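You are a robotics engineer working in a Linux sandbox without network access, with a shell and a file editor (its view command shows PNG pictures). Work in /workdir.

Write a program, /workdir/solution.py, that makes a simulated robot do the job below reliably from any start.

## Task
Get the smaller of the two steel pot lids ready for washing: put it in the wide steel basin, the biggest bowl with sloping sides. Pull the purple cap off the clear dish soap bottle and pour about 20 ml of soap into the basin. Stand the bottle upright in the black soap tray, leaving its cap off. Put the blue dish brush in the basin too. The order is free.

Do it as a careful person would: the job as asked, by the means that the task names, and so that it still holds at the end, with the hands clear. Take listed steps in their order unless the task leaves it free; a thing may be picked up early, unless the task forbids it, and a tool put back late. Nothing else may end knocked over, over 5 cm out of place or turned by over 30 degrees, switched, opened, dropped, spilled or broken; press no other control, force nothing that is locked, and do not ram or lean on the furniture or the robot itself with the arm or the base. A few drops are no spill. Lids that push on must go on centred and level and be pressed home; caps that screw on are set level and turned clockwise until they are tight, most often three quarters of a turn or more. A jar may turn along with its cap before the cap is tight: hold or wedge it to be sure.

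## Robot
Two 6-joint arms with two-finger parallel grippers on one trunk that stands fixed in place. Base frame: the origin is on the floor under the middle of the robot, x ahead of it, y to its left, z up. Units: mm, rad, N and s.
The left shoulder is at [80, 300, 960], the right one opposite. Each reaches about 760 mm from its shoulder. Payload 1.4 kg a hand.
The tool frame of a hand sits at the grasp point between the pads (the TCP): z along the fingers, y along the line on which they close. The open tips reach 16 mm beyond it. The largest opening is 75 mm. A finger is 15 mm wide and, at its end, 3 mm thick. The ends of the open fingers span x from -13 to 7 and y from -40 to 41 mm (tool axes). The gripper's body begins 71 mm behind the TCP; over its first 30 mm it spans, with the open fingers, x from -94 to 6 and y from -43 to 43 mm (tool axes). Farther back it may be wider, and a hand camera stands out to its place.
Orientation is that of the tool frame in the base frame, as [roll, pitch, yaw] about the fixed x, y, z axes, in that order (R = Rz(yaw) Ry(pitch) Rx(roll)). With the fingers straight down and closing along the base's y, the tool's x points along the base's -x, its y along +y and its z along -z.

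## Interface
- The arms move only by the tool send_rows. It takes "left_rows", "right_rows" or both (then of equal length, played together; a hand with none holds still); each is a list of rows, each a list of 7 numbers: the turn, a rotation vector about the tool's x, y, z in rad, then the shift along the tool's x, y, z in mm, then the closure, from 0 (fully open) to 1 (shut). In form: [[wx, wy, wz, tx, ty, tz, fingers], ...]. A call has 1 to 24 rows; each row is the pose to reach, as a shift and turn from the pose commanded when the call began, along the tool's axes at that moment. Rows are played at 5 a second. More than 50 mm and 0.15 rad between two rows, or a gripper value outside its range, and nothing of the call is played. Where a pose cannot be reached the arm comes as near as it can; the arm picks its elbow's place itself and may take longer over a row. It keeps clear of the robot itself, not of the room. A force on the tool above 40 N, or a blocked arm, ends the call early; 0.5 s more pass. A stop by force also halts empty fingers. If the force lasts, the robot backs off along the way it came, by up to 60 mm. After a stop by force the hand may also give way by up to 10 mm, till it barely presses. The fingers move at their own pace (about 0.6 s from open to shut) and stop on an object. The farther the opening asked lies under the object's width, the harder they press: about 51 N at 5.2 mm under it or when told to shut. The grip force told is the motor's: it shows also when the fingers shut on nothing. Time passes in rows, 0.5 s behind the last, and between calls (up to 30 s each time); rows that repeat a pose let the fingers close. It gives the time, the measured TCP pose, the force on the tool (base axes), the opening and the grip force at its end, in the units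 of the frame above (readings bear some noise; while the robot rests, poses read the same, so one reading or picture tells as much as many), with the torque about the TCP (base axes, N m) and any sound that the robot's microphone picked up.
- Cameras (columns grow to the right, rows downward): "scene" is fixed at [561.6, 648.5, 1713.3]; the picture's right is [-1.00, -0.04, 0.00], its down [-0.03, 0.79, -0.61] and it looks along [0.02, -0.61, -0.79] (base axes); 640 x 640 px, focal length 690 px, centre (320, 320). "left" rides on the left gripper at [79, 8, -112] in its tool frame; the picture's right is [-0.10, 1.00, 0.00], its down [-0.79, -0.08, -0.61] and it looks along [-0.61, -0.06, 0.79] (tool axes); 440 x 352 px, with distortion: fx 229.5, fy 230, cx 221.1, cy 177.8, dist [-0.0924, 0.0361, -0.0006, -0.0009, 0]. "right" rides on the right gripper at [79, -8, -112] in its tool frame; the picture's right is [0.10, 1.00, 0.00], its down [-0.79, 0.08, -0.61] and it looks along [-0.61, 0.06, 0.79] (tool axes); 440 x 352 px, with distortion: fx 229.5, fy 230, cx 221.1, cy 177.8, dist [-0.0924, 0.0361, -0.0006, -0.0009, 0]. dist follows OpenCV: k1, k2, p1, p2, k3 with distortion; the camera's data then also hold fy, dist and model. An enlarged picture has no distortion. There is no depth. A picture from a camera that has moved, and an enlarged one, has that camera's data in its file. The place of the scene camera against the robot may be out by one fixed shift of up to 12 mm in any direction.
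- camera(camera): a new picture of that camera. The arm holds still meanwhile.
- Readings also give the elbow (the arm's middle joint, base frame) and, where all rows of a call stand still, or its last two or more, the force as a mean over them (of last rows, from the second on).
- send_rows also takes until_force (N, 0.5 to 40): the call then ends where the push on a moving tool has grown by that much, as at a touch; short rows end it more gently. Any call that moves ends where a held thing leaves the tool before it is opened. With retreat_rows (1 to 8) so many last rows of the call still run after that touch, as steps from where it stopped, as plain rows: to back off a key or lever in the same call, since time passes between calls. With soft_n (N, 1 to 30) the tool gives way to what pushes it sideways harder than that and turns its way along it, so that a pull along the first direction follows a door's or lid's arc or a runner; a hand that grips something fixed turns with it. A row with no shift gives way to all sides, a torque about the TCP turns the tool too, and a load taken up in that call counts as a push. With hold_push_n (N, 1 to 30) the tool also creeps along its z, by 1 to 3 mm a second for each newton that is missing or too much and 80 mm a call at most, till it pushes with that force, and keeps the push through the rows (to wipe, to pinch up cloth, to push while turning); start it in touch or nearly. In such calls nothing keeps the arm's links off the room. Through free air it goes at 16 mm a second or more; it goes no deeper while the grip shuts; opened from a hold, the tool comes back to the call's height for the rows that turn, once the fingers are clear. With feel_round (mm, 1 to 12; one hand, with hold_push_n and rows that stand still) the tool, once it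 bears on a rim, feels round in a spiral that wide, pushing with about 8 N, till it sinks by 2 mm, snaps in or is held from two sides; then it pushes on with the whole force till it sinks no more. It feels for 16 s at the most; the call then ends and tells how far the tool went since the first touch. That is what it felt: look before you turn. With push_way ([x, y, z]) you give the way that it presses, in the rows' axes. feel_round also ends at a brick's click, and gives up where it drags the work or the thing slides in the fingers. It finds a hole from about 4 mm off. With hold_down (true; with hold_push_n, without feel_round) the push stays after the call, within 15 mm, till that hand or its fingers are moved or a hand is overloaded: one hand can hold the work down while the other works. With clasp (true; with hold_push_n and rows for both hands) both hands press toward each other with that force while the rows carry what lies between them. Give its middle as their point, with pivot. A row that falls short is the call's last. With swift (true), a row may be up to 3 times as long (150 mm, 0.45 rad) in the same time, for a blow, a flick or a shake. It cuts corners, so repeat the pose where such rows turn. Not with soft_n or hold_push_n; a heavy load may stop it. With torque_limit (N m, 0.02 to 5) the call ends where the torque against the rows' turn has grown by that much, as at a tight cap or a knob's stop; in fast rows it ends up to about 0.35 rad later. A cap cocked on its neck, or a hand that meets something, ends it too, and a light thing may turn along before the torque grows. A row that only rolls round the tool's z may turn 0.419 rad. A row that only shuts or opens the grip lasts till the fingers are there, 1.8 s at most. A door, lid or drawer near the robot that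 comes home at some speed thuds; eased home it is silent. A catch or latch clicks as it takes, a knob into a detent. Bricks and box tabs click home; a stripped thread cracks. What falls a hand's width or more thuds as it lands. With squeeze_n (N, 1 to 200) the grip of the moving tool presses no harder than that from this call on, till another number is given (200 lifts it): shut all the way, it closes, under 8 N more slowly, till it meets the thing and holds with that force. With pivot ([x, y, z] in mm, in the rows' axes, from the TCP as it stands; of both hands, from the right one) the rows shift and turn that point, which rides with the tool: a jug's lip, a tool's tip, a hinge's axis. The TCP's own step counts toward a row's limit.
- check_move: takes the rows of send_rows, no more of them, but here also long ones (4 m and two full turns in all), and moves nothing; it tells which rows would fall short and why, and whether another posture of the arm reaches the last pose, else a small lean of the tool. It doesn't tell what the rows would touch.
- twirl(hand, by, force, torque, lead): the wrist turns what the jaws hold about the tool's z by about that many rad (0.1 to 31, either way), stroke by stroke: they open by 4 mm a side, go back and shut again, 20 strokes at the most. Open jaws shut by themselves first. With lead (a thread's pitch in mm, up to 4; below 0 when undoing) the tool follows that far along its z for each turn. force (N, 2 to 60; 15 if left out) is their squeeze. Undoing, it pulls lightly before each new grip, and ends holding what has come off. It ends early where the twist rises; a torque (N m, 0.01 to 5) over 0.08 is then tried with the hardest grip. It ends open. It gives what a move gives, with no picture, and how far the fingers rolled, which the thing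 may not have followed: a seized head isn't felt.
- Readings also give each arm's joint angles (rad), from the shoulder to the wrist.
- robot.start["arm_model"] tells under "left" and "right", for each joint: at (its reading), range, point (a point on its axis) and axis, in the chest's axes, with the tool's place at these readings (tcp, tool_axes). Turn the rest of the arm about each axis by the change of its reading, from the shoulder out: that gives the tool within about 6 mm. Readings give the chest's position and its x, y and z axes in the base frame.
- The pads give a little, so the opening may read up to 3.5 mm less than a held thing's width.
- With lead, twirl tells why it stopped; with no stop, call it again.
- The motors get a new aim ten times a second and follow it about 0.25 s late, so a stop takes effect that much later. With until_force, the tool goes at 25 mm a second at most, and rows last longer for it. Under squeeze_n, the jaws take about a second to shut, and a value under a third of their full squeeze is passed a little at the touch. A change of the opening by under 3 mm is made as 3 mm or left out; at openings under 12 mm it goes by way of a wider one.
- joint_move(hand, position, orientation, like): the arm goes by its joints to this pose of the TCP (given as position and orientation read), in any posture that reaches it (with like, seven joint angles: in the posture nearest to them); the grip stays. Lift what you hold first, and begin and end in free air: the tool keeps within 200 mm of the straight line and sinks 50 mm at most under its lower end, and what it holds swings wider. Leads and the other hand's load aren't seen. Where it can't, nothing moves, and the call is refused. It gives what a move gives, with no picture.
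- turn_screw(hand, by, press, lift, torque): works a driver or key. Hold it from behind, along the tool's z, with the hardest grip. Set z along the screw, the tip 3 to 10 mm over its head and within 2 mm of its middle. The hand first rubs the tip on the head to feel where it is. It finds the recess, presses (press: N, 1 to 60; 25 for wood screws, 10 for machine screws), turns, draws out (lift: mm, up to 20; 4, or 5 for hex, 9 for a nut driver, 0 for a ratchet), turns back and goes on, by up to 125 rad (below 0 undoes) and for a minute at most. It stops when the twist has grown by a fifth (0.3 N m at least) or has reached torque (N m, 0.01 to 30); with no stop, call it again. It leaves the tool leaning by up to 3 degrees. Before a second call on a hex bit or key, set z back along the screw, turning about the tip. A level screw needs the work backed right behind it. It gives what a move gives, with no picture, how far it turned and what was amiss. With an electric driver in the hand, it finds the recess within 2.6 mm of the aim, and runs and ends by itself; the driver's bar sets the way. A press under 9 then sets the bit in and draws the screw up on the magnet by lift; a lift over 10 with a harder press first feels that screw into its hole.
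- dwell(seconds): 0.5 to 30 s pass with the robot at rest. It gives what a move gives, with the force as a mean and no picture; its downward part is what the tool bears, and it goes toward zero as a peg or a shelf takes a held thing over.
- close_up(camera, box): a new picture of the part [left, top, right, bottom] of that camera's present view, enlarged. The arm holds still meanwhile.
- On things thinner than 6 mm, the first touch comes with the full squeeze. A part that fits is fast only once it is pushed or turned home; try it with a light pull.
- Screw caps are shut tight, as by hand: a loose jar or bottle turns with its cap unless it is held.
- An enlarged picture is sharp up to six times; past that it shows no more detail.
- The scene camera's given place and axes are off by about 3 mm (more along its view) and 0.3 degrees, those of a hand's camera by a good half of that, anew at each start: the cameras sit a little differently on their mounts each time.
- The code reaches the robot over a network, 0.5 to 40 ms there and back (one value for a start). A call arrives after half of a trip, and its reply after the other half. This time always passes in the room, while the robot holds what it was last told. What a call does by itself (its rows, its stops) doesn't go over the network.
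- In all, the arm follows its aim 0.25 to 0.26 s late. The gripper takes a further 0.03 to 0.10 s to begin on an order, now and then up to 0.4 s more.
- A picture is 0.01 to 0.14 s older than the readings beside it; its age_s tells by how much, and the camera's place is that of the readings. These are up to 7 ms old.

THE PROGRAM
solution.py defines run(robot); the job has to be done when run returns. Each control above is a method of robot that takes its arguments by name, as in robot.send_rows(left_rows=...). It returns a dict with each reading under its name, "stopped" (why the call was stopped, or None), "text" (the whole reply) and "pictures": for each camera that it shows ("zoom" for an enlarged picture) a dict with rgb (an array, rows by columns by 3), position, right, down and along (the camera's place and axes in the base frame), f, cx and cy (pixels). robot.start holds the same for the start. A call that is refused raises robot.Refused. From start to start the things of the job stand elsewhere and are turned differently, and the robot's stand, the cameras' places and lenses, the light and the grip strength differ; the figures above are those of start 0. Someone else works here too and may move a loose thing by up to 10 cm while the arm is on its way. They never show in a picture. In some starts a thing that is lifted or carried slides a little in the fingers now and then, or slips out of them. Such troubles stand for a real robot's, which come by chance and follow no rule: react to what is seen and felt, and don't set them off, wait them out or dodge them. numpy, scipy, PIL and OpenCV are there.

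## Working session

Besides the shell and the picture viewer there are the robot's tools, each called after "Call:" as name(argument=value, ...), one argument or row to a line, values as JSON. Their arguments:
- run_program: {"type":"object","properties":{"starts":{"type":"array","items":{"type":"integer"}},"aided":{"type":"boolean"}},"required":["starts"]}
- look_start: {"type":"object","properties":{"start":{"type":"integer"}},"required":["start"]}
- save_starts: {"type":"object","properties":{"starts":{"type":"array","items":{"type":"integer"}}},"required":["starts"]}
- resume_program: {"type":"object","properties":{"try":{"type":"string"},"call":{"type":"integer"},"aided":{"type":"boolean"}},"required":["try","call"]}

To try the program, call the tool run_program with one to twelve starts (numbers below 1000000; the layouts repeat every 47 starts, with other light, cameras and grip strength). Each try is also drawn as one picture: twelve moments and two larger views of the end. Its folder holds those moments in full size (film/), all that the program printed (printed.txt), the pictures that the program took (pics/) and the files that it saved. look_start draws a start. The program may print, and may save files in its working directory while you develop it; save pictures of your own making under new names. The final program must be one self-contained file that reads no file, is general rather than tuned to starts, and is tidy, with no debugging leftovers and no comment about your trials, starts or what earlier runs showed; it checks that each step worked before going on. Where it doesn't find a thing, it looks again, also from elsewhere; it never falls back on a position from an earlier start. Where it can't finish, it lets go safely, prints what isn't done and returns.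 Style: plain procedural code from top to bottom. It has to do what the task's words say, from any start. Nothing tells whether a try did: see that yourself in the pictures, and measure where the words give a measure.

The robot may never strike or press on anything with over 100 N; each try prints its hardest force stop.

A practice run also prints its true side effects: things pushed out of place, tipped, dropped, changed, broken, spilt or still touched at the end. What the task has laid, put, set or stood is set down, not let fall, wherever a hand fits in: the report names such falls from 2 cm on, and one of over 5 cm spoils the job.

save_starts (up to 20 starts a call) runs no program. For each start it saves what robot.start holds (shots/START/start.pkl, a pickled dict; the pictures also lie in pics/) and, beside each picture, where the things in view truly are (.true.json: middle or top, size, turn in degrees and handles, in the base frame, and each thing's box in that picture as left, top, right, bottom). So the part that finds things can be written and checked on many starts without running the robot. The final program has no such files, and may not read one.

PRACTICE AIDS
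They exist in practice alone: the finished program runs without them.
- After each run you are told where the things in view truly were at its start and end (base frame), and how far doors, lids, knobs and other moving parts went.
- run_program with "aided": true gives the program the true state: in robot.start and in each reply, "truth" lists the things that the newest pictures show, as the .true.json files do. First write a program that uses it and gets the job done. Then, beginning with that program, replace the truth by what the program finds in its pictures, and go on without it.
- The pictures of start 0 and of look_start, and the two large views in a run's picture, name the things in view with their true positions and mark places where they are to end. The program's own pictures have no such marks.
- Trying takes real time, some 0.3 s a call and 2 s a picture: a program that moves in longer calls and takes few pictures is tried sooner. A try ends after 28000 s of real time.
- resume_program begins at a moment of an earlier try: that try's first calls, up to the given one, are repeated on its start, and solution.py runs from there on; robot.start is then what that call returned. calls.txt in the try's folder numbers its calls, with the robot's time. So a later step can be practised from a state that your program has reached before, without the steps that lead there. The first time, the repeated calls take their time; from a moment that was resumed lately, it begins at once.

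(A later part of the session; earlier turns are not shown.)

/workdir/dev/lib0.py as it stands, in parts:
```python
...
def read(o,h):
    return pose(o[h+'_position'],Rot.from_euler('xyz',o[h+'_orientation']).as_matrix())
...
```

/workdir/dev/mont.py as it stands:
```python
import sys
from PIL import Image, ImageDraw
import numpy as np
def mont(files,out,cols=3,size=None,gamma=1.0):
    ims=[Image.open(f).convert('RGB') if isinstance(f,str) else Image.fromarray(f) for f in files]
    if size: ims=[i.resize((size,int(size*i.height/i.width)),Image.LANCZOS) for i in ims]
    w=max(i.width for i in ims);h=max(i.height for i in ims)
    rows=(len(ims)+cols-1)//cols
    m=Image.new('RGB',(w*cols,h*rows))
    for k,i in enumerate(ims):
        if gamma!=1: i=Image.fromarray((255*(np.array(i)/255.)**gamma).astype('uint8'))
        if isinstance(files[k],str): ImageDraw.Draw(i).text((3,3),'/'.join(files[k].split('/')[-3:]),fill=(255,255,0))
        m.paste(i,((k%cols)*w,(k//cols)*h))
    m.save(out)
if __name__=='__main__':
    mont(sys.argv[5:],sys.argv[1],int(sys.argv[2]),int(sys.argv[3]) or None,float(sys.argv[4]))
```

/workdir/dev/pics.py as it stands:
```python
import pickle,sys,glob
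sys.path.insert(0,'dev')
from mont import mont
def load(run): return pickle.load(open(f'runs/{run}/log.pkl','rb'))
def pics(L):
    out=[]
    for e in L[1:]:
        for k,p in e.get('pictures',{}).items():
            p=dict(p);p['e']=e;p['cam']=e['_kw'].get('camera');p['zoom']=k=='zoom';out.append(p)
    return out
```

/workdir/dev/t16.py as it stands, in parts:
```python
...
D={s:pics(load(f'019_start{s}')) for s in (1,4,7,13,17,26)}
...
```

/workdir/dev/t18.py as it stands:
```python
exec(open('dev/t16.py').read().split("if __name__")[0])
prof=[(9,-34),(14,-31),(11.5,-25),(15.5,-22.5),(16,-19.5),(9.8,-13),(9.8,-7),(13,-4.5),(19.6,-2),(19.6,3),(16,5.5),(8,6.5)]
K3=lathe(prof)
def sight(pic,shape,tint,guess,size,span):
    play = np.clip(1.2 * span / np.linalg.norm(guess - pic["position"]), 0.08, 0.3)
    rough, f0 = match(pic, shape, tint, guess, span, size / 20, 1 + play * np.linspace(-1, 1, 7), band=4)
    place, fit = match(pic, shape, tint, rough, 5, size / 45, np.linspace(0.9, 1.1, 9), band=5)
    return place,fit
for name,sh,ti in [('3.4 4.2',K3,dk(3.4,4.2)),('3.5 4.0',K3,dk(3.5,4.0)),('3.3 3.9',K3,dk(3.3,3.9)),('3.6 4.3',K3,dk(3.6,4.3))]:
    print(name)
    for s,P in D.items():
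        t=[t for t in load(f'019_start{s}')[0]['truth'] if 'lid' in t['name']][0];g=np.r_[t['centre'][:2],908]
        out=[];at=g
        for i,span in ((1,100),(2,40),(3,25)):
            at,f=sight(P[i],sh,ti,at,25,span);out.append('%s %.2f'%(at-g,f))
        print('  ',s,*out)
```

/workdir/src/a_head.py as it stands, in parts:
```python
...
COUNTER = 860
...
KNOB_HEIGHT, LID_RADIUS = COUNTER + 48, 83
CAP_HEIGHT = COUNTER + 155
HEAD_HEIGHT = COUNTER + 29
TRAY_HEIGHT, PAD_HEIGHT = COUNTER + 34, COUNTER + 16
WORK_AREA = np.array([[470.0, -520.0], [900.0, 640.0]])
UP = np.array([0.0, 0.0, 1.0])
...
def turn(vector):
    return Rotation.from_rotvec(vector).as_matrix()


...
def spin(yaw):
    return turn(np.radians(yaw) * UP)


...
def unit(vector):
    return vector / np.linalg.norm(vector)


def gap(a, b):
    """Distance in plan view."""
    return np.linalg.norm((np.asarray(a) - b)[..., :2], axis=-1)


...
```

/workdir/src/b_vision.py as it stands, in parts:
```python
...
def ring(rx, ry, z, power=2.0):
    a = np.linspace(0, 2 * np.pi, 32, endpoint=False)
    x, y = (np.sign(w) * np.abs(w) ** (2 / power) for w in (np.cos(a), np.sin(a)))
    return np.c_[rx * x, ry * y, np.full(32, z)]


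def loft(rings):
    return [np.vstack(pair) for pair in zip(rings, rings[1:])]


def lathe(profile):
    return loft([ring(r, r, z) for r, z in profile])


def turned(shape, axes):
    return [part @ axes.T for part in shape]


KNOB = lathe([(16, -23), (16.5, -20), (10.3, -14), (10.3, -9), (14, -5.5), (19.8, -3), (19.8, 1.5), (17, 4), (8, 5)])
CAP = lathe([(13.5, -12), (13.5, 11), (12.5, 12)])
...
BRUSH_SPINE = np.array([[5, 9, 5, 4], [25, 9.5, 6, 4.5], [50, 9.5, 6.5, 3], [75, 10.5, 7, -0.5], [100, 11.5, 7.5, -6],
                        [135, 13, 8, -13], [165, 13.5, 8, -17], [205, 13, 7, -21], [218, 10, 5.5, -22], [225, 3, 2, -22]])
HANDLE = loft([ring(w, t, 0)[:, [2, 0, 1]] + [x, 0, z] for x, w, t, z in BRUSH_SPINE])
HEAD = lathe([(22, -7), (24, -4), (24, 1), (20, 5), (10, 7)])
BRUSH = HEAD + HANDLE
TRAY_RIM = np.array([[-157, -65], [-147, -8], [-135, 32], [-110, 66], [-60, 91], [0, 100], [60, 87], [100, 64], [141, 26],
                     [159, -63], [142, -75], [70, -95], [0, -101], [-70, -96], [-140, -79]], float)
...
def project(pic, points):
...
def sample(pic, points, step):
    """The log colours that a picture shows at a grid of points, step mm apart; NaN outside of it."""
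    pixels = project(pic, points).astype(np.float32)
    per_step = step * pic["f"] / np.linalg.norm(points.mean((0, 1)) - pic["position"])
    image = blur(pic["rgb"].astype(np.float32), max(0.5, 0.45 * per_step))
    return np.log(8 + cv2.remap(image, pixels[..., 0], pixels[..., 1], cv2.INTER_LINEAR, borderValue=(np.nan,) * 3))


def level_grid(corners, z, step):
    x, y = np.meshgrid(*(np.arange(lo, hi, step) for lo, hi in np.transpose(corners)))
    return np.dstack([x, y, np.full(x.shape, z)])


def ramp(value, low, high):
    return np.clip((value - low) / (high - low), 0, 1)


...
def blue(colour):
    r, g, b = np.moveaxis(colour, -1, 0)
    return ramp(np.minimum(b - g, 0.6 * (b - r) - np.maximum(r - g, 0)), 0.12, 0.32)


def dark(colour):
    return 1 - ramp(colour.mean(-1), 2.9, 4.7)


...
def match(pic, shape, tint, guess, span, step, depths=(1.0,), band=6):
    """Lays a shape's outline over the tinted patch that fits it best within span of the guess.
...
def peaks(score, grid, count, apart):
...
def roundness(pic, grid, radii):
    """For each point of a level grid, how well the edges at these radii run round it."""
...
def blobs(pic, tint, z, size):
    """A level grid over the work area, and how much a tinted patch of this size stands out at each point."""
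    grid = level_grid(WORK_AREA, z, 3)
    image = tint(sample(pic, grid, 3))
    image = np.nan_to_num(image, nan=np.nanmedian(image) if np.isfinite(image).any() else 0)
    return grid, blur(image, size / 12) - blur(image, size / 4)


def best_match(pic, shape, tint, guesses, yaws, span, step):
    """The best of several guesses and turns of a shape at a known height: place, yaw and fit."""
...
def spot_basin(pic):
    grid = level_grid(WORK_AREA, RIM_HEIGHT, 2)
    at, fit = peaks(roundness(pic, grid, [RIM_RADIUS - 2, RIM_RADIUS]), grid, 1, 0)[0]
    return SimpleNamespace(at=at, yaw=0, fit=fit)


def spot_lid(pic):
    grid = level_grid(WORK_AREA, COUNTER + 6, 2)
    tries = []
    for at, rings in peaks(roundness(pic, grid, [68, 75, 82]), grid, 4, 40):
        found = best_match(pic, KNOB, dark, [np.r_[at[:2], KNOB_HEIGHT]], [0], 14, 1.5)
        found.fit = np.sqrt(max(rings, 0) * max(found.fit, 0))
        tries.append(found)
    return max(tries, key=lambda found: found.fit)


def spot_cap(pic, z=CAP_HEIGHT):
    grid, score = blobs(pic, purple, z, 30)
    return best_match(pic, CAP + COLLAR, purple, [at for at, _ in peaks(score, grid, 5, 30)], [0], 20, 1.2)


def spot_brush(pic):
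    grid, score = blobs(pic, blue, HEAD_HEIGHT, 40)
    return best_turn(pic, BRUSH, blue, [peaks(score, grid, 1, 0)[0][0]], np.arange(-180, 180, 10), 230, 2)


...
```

```bash
cd /workdir; cat > dev/t19.py <<'E'
exec(open('dev/t18.py').read().split("for name")[0])
ims=[]
for name,sh in [('brush',BRUSH),('neck',HEAD+HANDLE[:3])]:
    print(name)
    for s,P in D.items():
        t=[t for t in P[4]['e']['truth'] if 'brush' in t['name']][0];g=np.r_[np.array(t['centre'][:2])+[-100,0],889]
        out=[];at=g
        for i,span in ((5,100),(6,40),(7,25)):
            at,f=sight(P[i],sh,blue,at,35,span);out.append('%s %.2f'%(at-g,f))
        print('  ',s,*out)
        if name!='brush':continue
        p=P[7];eye=p['position'];along=unit(at-eye);right=unit(np.cross(along,UP));down=np.cross(along,right)
        u,v=np.meshgrid(np.arange(-40,40,.25),np.arange(-50,30,.25))
        c=sample(p,at+u[...,None]*right+v[...,None]*down,.2)
        im=(np.nan_to_num((c-2.2)/3).clip(0,1)*255).astype('uint8').copy()
        m=np.zeros(im.shape[:2],np.uint8);d=np.linalg.norm(at-eye)
        for part in sh:
            q=part+at-eye;xy=(q@np.c_[right,down])*(d/(q@along))[:,None]
            cv2.fillConvexPoly(m,cv2.convexHull(((xy+[40,50])*4).astype(np.int32)),255)
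        cv2.drawContours(im,cv2.findContours(m,0,1)[0],-1,(255,0,0),1);ims.append(im)
mont(ims,'view/a.png',3)
E
python3 dev/t19.py
```

```text
brush
   1 [112.5  13.4 -40.5] 0.50 [64.  13.2 -9.5] 0.52 [39.8 14.6  3.3] 0.58
   4 [ 71.1  16.7 -43.6] 0.57 [162.3  24.1 -44.3] 0.60 [166.9  25.5 -28.2] 0.56
   7 [48.  18.6 -8.8] 0.72 [33.  11.8  0.8] 0.71 [27.6 11.2  3.4] 0.56
   13 [ 77.5  15.1 -57.7] 0.57 [ 73.6   8.7 -42.5] 0.57 [ 39.6   0.2 -16.7] 0.55
   17 [ 72.3  13.  -56.5] 0.57 [ 72.7   3.2 -42.2] 0.57 [ 49.6   1.8 -22.4] 0.57
   26 [ 54.4   6.1 -32. ] 0.50 [ 39.2   4.2 -16.9] 0.54 [31.3  6.4 -8.9] 0.46
neck
   1 [60.9 13.  -7.3] 0.59 [43.3 13.4  1.2] 0.64 [37.2 13.9  4.6] 0.63
   4 [ 43.6  10.3 -22.4] 0.66 [ 97.6  12.7 -14.2] 0.62 [154.6  22.7 -23.5] 0.59
   7 [48.4 18.6 -9.1] 0.76 [34.7 12.  -0.1] 0.77 [30.4 11.7  2. ] 0.66
   13 [ 49.3   9.3 -34.9] 0.63 [ 44.2   3.8 -22.4] 0.63 [ 50.5   1.4 -23.5] 0.56
   17 [ 41.9   7.1 -31.9] 0.60 [ 42.9  -1.3 -22.3] 0.58 [ 68.7   5.1 -34.5] 0.55
   26 [ 51.9   6.  -30. ] 0.69 [ 40.5   4.3 -17.8] 0.66 [ 41.9   7.  -15.2] 0.56
```

View /workdir/view/a.png

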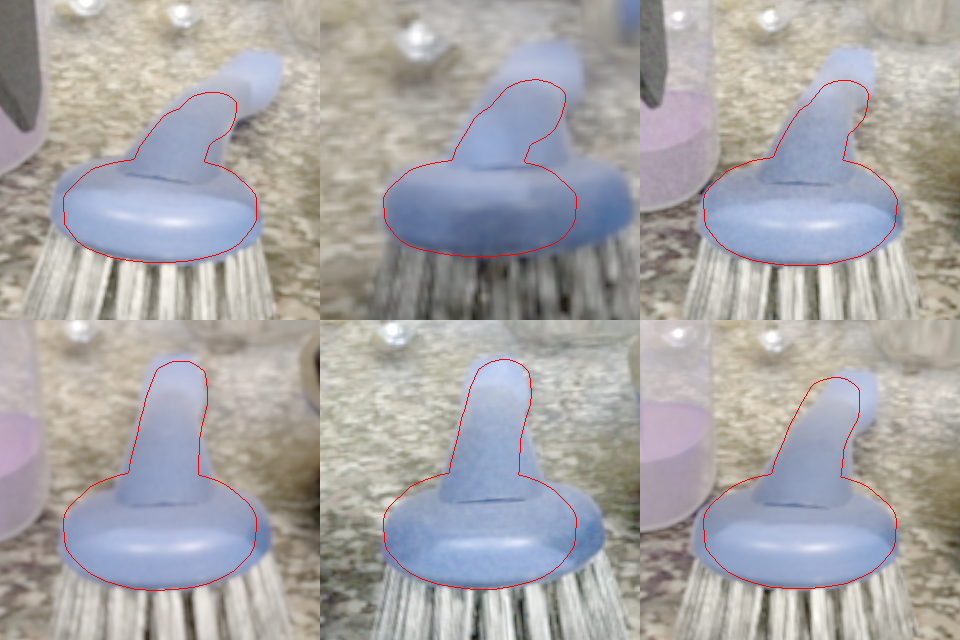

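```bash
cd /workdir; cat > dev/t20.py <<'E'
exec(open('dev/t18.py').read().split("for name")[0])
def bl(lo,hi):
    def f(colour):
        r, g, b = np.moveaxis(colour, -1, 0)
        return ramp(np.minimum(b - g, 0.6 * (b - r) - np.maximum(r - g, 0)), lo, hi)
    return f
SP=BRUSH_SPINE.copy();SP[0]=[2,11.5,4,5];SP[1]=[25,11,6,6];SP[2]=[50,10,6.5,4.5]
HA=loft([ring(w, t, 0)[:, [2, 0, 1]] + [x, 0, z] for x, w, t, z in SP])
HE=lathe([(22,-7),(23.7,-4),(23.7,0),(20,4.5),(10,7)])
ims=[]
for name,sh,ti in [('a',HE+HA[:3],bl(0.02,0.15)),('b',HE+HA,bl(0.02,0.15)),('c',HE+HA,bl(-0.02,0.1)),('d',HE+HA,bl(0.05,0.2))]:
    print(name)
    for s,P in D.items():
        t=[t for t in P[4]['e']['truth'] if 'brush' in t['name']][0];g=np.r_[np.array(t['centre'][:2])+[-100,0],889]
        out=[];at=g
        for i,span in ((5,100),(6,40),(7,25)):
            at,f=sight(P[i],sh,ti,at,35,span);out.append('%s %.2f'%(at-g,f))
        print('  ',s,*out)
        if name!='b':continue
        p=P[7];eye=p['position'];along=unit(at-eye);right=unit(np.cross(along,UP));down=np.cross(along,right)
        u,v=np.meshgrid(np.arange(-40,40,.33),np.arange(-50,30,.33))
        c=sample(p,at+u[...,None]*right+v[...,None]*down,.2)
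        im=np.dstack([(np.nan_to_num(ti(c))*255).astype('uint8')]*3).copy()
        m=np.zeros(im.shape[:2],np.uint8);d=np.linalg.norm(at-eye)
        for part in sh:
            q=part+at-eye;xy=(q@np.c_[right,down])*(d/(q@along))[:,None]
            cv2.fillConvexPoly(m,cv2.convexHull(((xy+[40,50])*3.03).astype(np.int32)),255)
        cv2.drawContours(im,cv2.findContours(m,0,1)[0],-1,(255,0,0),1);ims.append(im)
mont(ims,'view/a.png',6)
E
python3 dev/t20.py
```

```text
a
   1 [52.2 11.1 -2.3] 0.55 [38.5 12.4  3.3] 0.69 [31.4 13.1  6.6] 0.71
   4 [ 30.7   8.8 -13. ] 0.77 [83.9 11.3 -8.4] 0.72 [102.9  13.6  -5.4] 0.71
   7 [34.2 16.6  0.3] 0.86 [26.9 11.1  3.6] 0.83 [24.2 10.9  4.5] 0.79
   13 [ 36.2   7.9 -25.3] 0.74 [ 39.1   3.8 -19.6] 0.68 [ 38.7  -0.  -17.1] 0.66
   17 [ 30.8   5.8 -23.8] 0.69 [ 35.3  -1.7 -18.2] 0.66 [ 36.3  -0.8 -15.6] 0.63
   26 [ 39.5   4.7 -21. ] 0.72 [ 35.    3.7 -14.6] 0.71 [ 35.4   6.4 -12. ] 0.70
b
   1 [104.8  11.9 -36.1] 0.50 [48.2 12.1 -1.7] 0.61 [31.5 13.4  6.6] 0.73
   4 [ 33.3   9.9 -14.8] 0.63 [82.7 11.6 -7.5] 0.67 [99.8 13.7 -3.9] 0.68
   7 [33.4 16.6  0.9] 0.82 [25.7 11.1  4.4] 0.78 [21.8 10.6  5.9] 0.70
   13 [ 32.9   8.5 -22.1] 0.67 [ 38.4   4.6 -18.8] 0.62 [ 36.2   0.3 -15.3] 0.67
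   17 [ 38.3   8.  -29.4] 0.59 [ 45.4   0.4 -24.5] 0.58 [ 40.5   0.7 -17.9] 0.66
   26 [ 64.2   4.6 -39.6] 0.52 [ 39.2   3.1 -17.1] 0.56 [ 37.3   5.9 -13. ] 0.60
c
   1 [101.8  11.5 -34.5] 0.49 [46.  11.9 -0.7] 0.59 [28.4 12.9  7.8] 0.71
   4 [ 28.5   9.3 -11.5] 0.64 [78.1 11.2 -5.6] 0.69 [95.  13.2 -2.5] 0.71
   7 [29.6 16.1  3.3] 0.82 [23.9 11.   5.2] 0.79 [20.6 10.6  6.3] 0.73
   13 [ 29.6   8.1 -19.8] 0.68 [ 34.8   4.3 -16.6] 0.63 [ 33.6   0.1 -13.8] 0.69
   17 [ 34.4   7.6 -26.8] 0.59 [ 39.7  -0.1 -21. ] 0.58 [ 37.4   0.3 -16.3] 0.67
   26 [ 61.3   4.3 -37.6] 0.52 [ 36.8   3.  -15.7] 0.56 [ 35.9   5.7 -12.4] 0.61
d
   1 [107.2  12.3 -37.5] 0.51 [50.1 12.4 -2.6] 0.61 [35.1 13.8  5. ] 0.71
   4 [ 37.3  10.4 -17.7] 0.62 [84.9 11.8 -8.4] 0.64 [104.6  14.2  -5.4] 0.67
   7 [36.9 17.  -1.3] 0.81 [27.8 11.4  3.4] 0.78 [24.7 11.   4.4] 0.66
   13 [ 36.    8.8 -24.3] 0.65 [ 44.1   5.  -22.6] 0.60 [ 38.5   0.3 -16.5] 0.65
   17 [ 62.   11.5 -48.9] 0.59 [ 58.7   1.8 -33.3] 0.56 [ 43.2   0.9 -19.2] 0.64
   26 [ 68.9   4.9 -42.9] 0.52 [ 42.3   3.2 -19. ] 0.56 [ 39.4   6.  -14. ] 0.57
```

View /workdir/view/a.png

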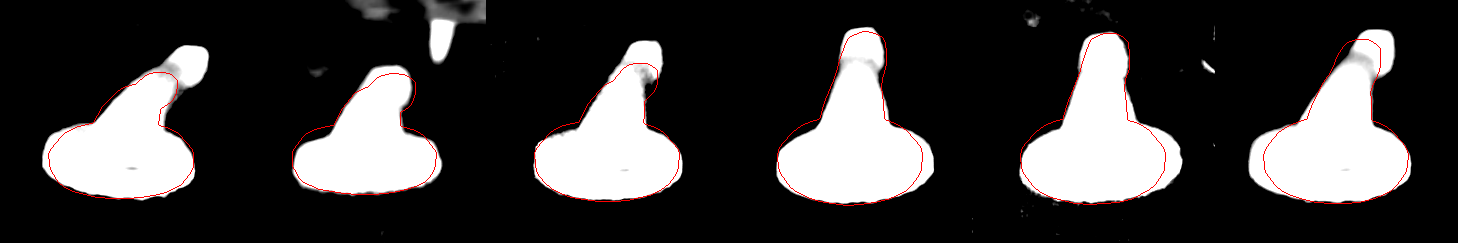

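```bash
cd /workdir; cat > dev/t21.py <<'E'
exec(open('dev/t20.py').read().split("SP=BRUSH")[0])
ti=bl(0.0,0.12)
X=[2,25,50,75,100,135,165,205,218,225]
def shape(v):
    r,zb,zt,pitch=v[:4]
    HE=turned(lathe([(r-1.5,zb),(r,zb+2.5),(r,zt-6),(r-3.5,zt-2),(r-11,zt)]),turn([0,np.radians(pitch),0]))
    w=[v[4],v[5],v[6],10,11,12.5,13,12.5,10,3];t=[4,5.5,6,7,7.5,8,8,7,5.5,2]
    z=[v[7],v[8],v[9],v[10],v[11],v[12],v[13],v[14],v[14]-1,v[14]-1]
    return HE+loft([ring(a,b,0)[:,[2,0,1]]+[x,0,c] for x,a,b,c in zip(X,w,t,z)])
v=np.array([22,-6,6,0,10,10,9,4,5,4,0,-5,-12,-16,-19.])
C=[]
for s,P in D.items():
    t=[t for t in P[4]['e']['truth'] if 'brush' in t['name']][0];g=np.r_[np.array(t['centre'][:2])+[-100,0],889]
    if s==4: g[0]+=0
    for i in (5,6,7):
        t=[t for t in P[i]['e']['truth'] if 'brush' in t['name']][0];g=np.r_[np.array(t['centre'][:2])+[-100,0],889]
        at,f=match(P[i],shape(v),ti,g,50,1.2,(1.0,),band=5)
        at=P[i]['position']+(at-P[i]['position'])*(g[0]-P[i]['position'][0])/(at[0]-P[i]['position'][0])
        print(s,i,t['centre'],at-g,round(f,2))
        C.append((P[i],at))
def score(v): 
    sh=shape(v);return np.mean([match(p,sh,ti,at,3,0.8,(1.0,),band=4)[1] for p,at in C])
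best=score(v);print(best)
for step in (2,1,1,0.5):
    for k in range(len(v)):
        for sg in (1,-1):
            while True:
                w=v.copy();w[k]+=sg*step*(2 if k==3 else 1);sc=score(w)
                if sc>best+1e-4: best,v=sc,w
                else: break
    print(step,best,v,flush=True)
for s,P in D.items():
    t=[t for t in P[7]['e']['truth'] if 'brush' in t['name']][0];g=np.r_[np.array(t['centre'][:2])+[-100,0],889]
    out=[];at=g
    for i,span in ((5,100),(6,70),(7,25)):
        at,f=sight(P[i],shape(v),ti,at,35,span);out.append('%s %.2f'%(at-g,f))
    print('  ',s,*out)
E
time python3 dev/t21.py
```

```text
1 5 [620.0, -180.0, 880.0] [ 0.   4.6 29.8] 0.35
1 6 [620.0, -180.0, 880.0] [ 0.   8.2 21.4] 0.34
1 7 [620.0, -180.0, 880.0] [ 0.   9.7 19.5] 0.35
4 5 [720.0, -130.0, 880.0] [0.  5.1 7.9] 0.87
4 6 [774.0, -122.0, 880.0] [0.  1.2 3.6] 0.9
4 7 [782.0, -120.0, 880.0] [0.  0.4 6.7] 0.71
7 5 [670.0, -80.0, 880.0] [ 0.   9.9 21.6] 0.78
7 6 [670.0, -80.0, 880.0] [ 0.   6.8 16.1] 0.72
7 7 [670.0, -80.0, 880.0] [ 0.   6.4 14.1] 0.65
13 5 [720.0, -180.0, 880.0] [0.  4.  0.7] 0.79
13 6 [720.0, -180.0, 880.0] [0.  1.9 3.8] 0.67
13 7 [720.0, -180.0, 880.0] [ 0.  -1.6  3.1] 0.6
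17 5 [670.0, -180.0, 880.0] [ 0.   3.3 -2.2] 0.77
17 6 [670.0, -180.0, 880.0] [ 0.  -2.   2.5] 0.65
17 7 [670.0, -180.0, 880.0] [ 0.  -1.8  3.1] 0.6
26 5 [620.0, -130.0, 880.0] [ 0.  -0.3  5.9] 0.61
26 6 [620.0, -130.0, 880.0] [0.  1.  5.3] 0.6
26 7 [620.0, -130.0, 880.0] [0.  2.2 4.6] 0.51
0.5139279382096397
2 0.681495295630561 [ 20.  -4.   6.   0.  10.  10.   9.   0.   1.   2.  -4.  -5.  -8. -12. -27.]
1 0.6993349227640364 [ 21.  -3.   6.   0.  15.  10.   9.   0.   2.   2.  -1.  -2.  -6. -13. -27.]
1 0.7015605171521505 [ 21.  -3.   6.   0.  14.  10.   9.   0.   2.   3.   1.  -1.  -6. -13. -27.]
0.5 0.7027234385410944 [ 21.   -3.    6.    1.   14.   10.    9.    0.    2.5   3.    1.   -1.   -6.  -13.  -26.5]
   1 [ 78.9   9.1 -24.7] 0.45 [26.9  9.   4.1] 0.56 [ 4.6  9.8 14. ] 0.72
   4 [-72.5  -5.3  13.8] 0.71 [-21.2  -1.6   7.3] 0.85 [0.3 0.8 5.1] 0.84
   7 [-5.7 11.3 23.4] 0.84 [-4.6  8.4 16.7] 0.85 [-4.7  7.7 14.7] 0.84
   13 [-1.6  4.5 -0.4] 0.76 [ 4.6  2.5 -1.2] 0.75 [ 8.  -1.4 -3.2] 0.82
   17 [ 3.3  4.7 -7.3] 0.70 [10.2 -1.2 -6.7] 0.71 [11.3 -1.1 -6.1] 0.77
   26 [-5.3  0.9  8.2] 0.56 [-1.   2.5  4.1] 0.65 [2.2 4.2 2.1] 0.69
real	0m41.086s
user	0m37.203s
sys	0m4.050s
```

```bash
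cd /workdir
cat > dev/t22.py <<'E'
exec(open('dev/t21.py').read().split("v=np.array([22")[0])
v=np.array([21.5,-4,6,0,11,10,9,1,2.5,3,1,-2,-8,-13,-19.])
C=[]
def setup():
  C.clear()
  for s,P in D.items():
    for i in (5,6,7):
        t=[t for t in P[i]['e']['truth'] if 'brush' in t['name']][0];g=np.r_[np.array(t['centre'][:2])+[-100,0],889]
        if s==4 and i==6: continue
        best=None
        for yaw in range(-10,11,2):
            at,f=match(P[i],turned(shape(v),spin(yaw)),ti,g,50,1.2,(0.94,1.0,1.06),band=5)
            if best is None or f>best[0]: best=(f,yaw,at)
        f,yaw,at=best
        at=P[i]['position']+(at-P[i]['position'])*(g[0]-P[i]['position'][0])/(at[0]-P[i]['position'][0])
        print((s,i,yaw,round(f,2)),end=' ')
        C.append((P[i],at,yaw))
setup()
def score(v): 
    sh=shape(v);return np.mean([match(p,turned(sh,spin(yaw)),ti,at,3,0.8,(0.97,1.0,1.03),band=4)[1] for p,at,yaw in C])
best=score(v);print(best)
for step in (1,0.5):
    for k in range(len(v)):
        for sg in (1,-1):
            while True:
                w=v.copy();w[k]+=sg*step*(2 if k==3 else 1);sc=score(w)
                if sc>best+3e-4: best,v=sc,w
                else: break
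    print(step,best,v,flush=True)
E
time python3 dev/t22.py
```

```text
(1, 5, -8, 0.93) (1, 6, -10, 0.92) (1, 7, -10, 0.86) (4, 5, 0, 0.91) (4, 7, 2, 0.89) (7, 5, -2, 0.96) (7, 6, -4, 0.93) (7, 7, -4, 0.91) (13, 5, 0, 0.92) (13, 6, 2, 0.9) (13, 7, 2, 0.9) (17, 5, 2, 0.9) (17, 6, 2, 0.89) (17, 7, 2, 0.88) (26, 5, -4, 0.93) (26, 6, -4, 0.94) (26, 7, -6, 0.9) 0.6659711687003865
1 0.7451203816077289 [ 20.5  -4.    6.    2.   12.   10.    8.    1.    4.5   8.    5.    5.   -4.  -11.  -30. ]
0.5 0.769414344254662 [ 21.   -4.    6.    3.   11.5   9.5   7.5   1.    6.    9.    6.5   5.   -4.  -12.5 -30.5]
real	1m8.133s
user	1m5.121s
sys	0m3.160s
```

```bash
cd /workdir; python3 - <<'E'
import sys;sys.path.insert(0,'dev')
from pics import *
ims=[]
for r in ['016_start0','016_start11','016_start22']:
    P=[p for p in pics(load(r)) if not p['zoom'] and p['cam']=='right']
    ims.append(P[1]['rgb'])
for r in ['016_start0','016_start11','016_start22']:
    P=[p for p in pics(load(r)) if not p['zoom'] and p['cam']=='left']
    ims.append(P[1]['rgb'])
mont(ims,'view/a.png',3,440,0.75)
E
```

```text
(no output)
```

View /workdir/view/a.png

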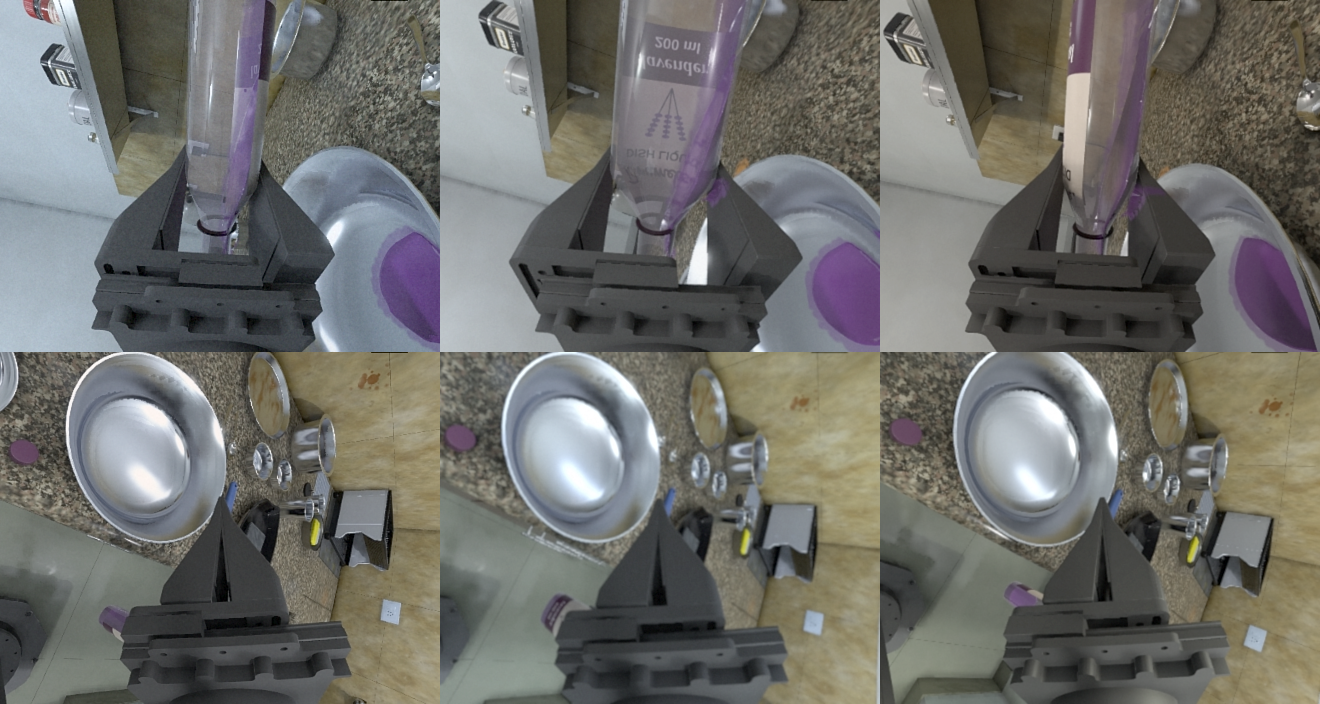

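```bash
cd /workdir; python3 - <<'E'
import sys,pickle,json;sys.path.insert(0,'dev')
from pics import *
exec(open('src/a_head.py').read());exec(open('src/b_vision.py').read())
ims=[]
for s in (14,15,16,23,30,45):
    p=pickle.load(open(f'shots/{s}/start.pkl','rb'))['pictures']['scene']
    T={t['name']:t for t in json.load(open(f'shots/{s}/pics/000_scene.true.json'))['things']}
    k=np.r_[T['small steel lid']['centre'][:2],890];u,v=project(p,k).astype(int)
    f=spot_lid(p);print(s,np.round(p['position']),u,v,np.round(f.at-k),round(f.fit,2))
    im=np.pad(p['rgb'],((100,100),(100,100),(0,0)))[v+30:v+170,u+30:u+170];ims.append(im)
mont(ims,'view/a.png',6,240,0.8)
E
```

```text
14 [ 335. -720. 1533.] 321 236 [ -9. -25.  18.] 0.35
15 [ 836. -750. 1568.] 462 255 [-113. -625.   18.] 0.33
16 [ 505. -726. 1546.] 378 226 [ -12. -244.   18.] 0.26
23 [ 757. -788. 1533.] 457 260 [ -60. -172.   18.] 0.28
30 [  901. -1015.  1697.] 438 269 [ -79. -634.   18.] 0.37
45 [ 770. -718. 1563.] 435 246 [ -42. -605.   18.] 0.32
```

View /workdir/view/a.png

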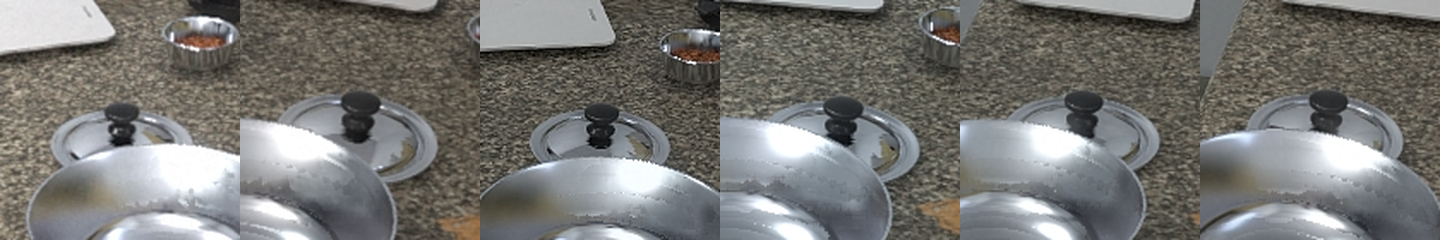

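```bash
cd /workdir; python3 - <<'E'
import re
s=open('src/b_vision.py').read()
a=s.index('KNOB = lathe');b=s.index('TRAY_RIM =')
s=s[:a]+'''# The knob's outline takes in its mirror image in the lid.
KNOB = lathe([(9, -34), (14, -31), (11.5, -25), (16, -22.5), (16.3, -19.5), (10, -13), (10, -7), (13, -4.5), (20, -2),
              (20, 3), (16.3, 5.5), (8, 6.5)])
CAP = lathe([(13.5, -12), (13.5, 11), (12.5, 12)])
COLLAR = lathe([(12.8, -17), (12.8, -15)])
# The brush lies along +x from the middle of its head: x, half width, half thickness, z.
BRUSH_SPINE = np.array([[2, 11.5, 4, 1], [25, 9.5, 5.5, 5], [50, 8.5, 6, 7], [75, 9.5, 6.5, 5.5], [100, 11, 7, 2],
                        [135, 12.5, 8, -5], [165, 13, 8, -11], [205, 12.5, 7, -16], [218, 10, 5.5, -17], [225, 3, 2, -17]])
HANDLE = loft([ring(w, t, 0)[:, [2, 0, 1]] + [x, 0, z] for x, w, t, z in BRUSH_SPINE])
BRUSH = lathe([(20, -4), (21.5, -1.5), (21.5, 0), (18, 4), (10.5, 6)]) + HANDLE
'''+s[b:]
s=s.replace("np.maximum(r - g, 0)), 0.12, 0.32)","np.maximum(r - g, 0)), 0.02, 0.16)")
s=s.replace("return 1 - ramp(colour.mean(-1), 2.9, 4.7)","return 1 - ramp(colour.mean(-1), 3.3, 4.1)")
a=s.index('def spot_lid');b=s.index('def spot_cap')
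s=s[:a]+'''def spot_lid(pic):
    """A dark knob in the middle of rings of the small lid's size."""
    low = level_grid(WORK_AREA, COUNTER + 6, 2)
    rings = roundness(pic, low, [68, 75, 82])
    grid, score = blobs(pic, dark, KNOB_HEIGHT - 5, 50)
    tries = []
    for at, _ in peaks(rings, low, 3, 40) + peaks(score, grid, 12, 40):
        found = best_match(pic, KNOB, dark, [np.r_[at[:2], KNOB_HEIGHT]], [0], 16, 1.5)
        found.fit = np.sqrt(max(rings[gap(low, found.at) < 9].max(initial=0), 0) * max(found.fit, 0))
        tries.append(found)
    return max(tries, key=lambda found: found.fit)


'''+s[b:]
open('src/b_vision.py','w').write(s)
s=open('src/a_head.py').read().replace("HEAD_HEIGHT = COUNTER + 29","HEAD_HEIGHT = COUNTER + 25");open('src/a_head.py','w').write(s)
E
cat > dev/ev2.py <<'E'
import sys,pickle,json
exec(open('src/a_head.py').read());exec(open('src/b_vision.py').read())
np.set_printoptions(precision=0,suppress=True,linewidth=200)
what=sys.argv[1];out=[]
for s in range(50):
    p=pickle.load(open(f'shots/{s}/start.pkl','rb'))['pictures']['scene']
    T={t['name']:t for t in json.load(open(f'shots/{s}/pics/000_scene.true.json'))['things']}
    if what=='lid': k=np.array(T['small steel lid']['centre'][:2]);f=spot_lid(p)
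    if what=='brush': k=np.array(T['dish brush']['centre'][:2])-[100,0];f=spot_brush(p)
    if what=='basin': k=np.array(T['steel basin']['centre'][:2]);f=spot_basin(p)
    if what=='cap': k=np.array(T['bottle cap']['centre'][:2]);f=spot_cap(p)
    out.append('%d:%s y%.0f %.2f'%(s,f.at[:2]-k,f.yaw,f.fit))
print(' | '.join(out))
E
(python3 dev/ev2.py lid & python3 dev/ev2.py brush; wait)
```

```text
0:[-1. -2.] y0 0.69 | 1:[ 2. -1.] y0 0.69 | 2:[-1. -8.] y0 0.59 | 3:[  5. -12.] y0 0.55 | 4:[6. 2.] y0 0.56 | 5:[-2.  2.] y0 0.83 | 6:[5. 5.] y0 0.77 | 7:[-2. -3.] y0 0.81 | 8:[-5. -5.] y0 0.69 | 9:[ 2. -4.] y0 0.53 | 10:[-5. -2.] y0 0.63 | 11:[ 4. -5.] y0 0.50 | 12:[-5. -4.] y0 0.82 | 13:[-0. -3.] y0 0.80 | 14:[ -6. -16.] y0 0.37 | 15:[-4. -5.] y0 0.42 | 16:[ -5. -17.] y0 0.43 | 17:[-10.   3.] y0 0.78 | 18:[-6.  3.] y0 0.68 | 19:[-3.  8.] y0 0.58 | 20:[-9. -6.] y0 0.79 | 21:[-5. -6.] y0 0.55 | 22:[12. -1.] y0 0.51 | 23:[ 0. -6.] y0 0.44 | 24:[-3. -1.] y0 0.76 | 25:[ 2. -1.] y0 0.78 | 26:[-3. -7.] y0 0.55 | 27:[-1. -1.] y0 0.79 | 28:[ 4. -1.] y0 0.76 | 29:[-4. -3.] y0 0.73 | 30:[ -80. -634.] y0 0.36 | 31:[-0. -1.] y0 0.73 | 32:[17.  4.] y0 0.65 | 33:[ 7. 13.] y0 0.73 | 34:[-2. -3.] y0 0.72 | 35:[-9.  8.] y0 0.55 | 36:[-7. -0.] y0 0.67 | 37:[-12.  -7.] y0 0.73 | 38:[-6.  0.] y0 0.68 | 39:[  0. -11.] y0 0.53 | 40:[-9.  5.] y0 0.68 | 41:[-7. -5.] y0 0.58 | 42:[2. 9.] y0 0.66 | 43:[2. 8.] y0 0.74 | 44:[-11.   7.] y0 0.51 | 45:[ -43. -608.] y0 0.31 | 46:[  4. -16.] y0 0.54 | 47:[  6. -10.] y0 0.75 | 48:[  7. -20.] y0 0.68 | 49:[-9.  6.] y0 0.68
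0:[ 5. -8.] y2 0.73 | 1:[  8. -11.] y2 0.74 | 2:[-0. -6.] y2 0.75 | 3:[3. 4.] y-2 0.96 | 4:[9. 3.] y2 0.75 | 5:[ 5. -5.] y2 0.74 | 6:[ 9. -4.] y2 0.76 | 7:[  4. -15.] y2 0.77 | 8:[ -9. -12.] y2 0.79 | 9:[ -16. -207.] y-12 0.58 | 10:[ -3. -14.] y2 0.75 | 11:[3. 4.] y-2 0.96 | 12:[ 2. -7.] y2 0.80 | 13:[ 3. -8.] y2 0.74 | 14:[360. -29.] y172 0.58 | 15:[-1.  9.] y-2 0.96 | 16:[4. 0.] y-2 0.94 | 17:[-7. -3.] y2 0.75 | 18:[-1. -3.] y2 0.73 | 19:[-4. 17.] y-2 0.95 | 20:[-2. -8.] y2 0.76 | 21:[ -3. -21.] y2 0.76 | 22:[ 16. -18.] y2 0.76 | 23:[ 4. -3.] y-2 0.95 | 24:[-7. -9.] y2 0.76 | 25:[ 8. -7.] y2 0.73 | 26:[-3.  2.] y-2 0.95 | 27:[-172.  134.] y-144 0.63 | 28:[ 8. -9.] y2 0.77 | 29:[-3. -7.] y2 0.79 | 30:[2. 9.] y-2 0.93 | 31:[201.  17.] y-166 0.63 | 32:[21. -5.] y2 0.77 | 33:[20.  9.] y4 0.79 | 34:[  7. -13.] y0 0.69 | 35:[-10.   4.] y2 0.79 | 36:[-14. -13.] y2 0.73 | 37:[-6.  3.] y-2 0.96 | 38:[ 1. -9.] y2 0.68 | 39:[-4. -3.] y2 0.74 | 40:[-7.  2.] y2 0.76 | 41:[ -7. -15.] y4 0.76 | 42:[8. 3.] y2 0.73 | 43:[199.  23.] y-166 0.61 | 44:[-9. -3.] y2 0.76 | 45:[ 5. 13.] y-2 0.96 | 46:[5. 2.] y-2 0.95 | 47:[  8. -13.] y2 0.77 | 48:[3. 1.] y-2 0.95 | 49:[-10.   1.] y2 0.77
```

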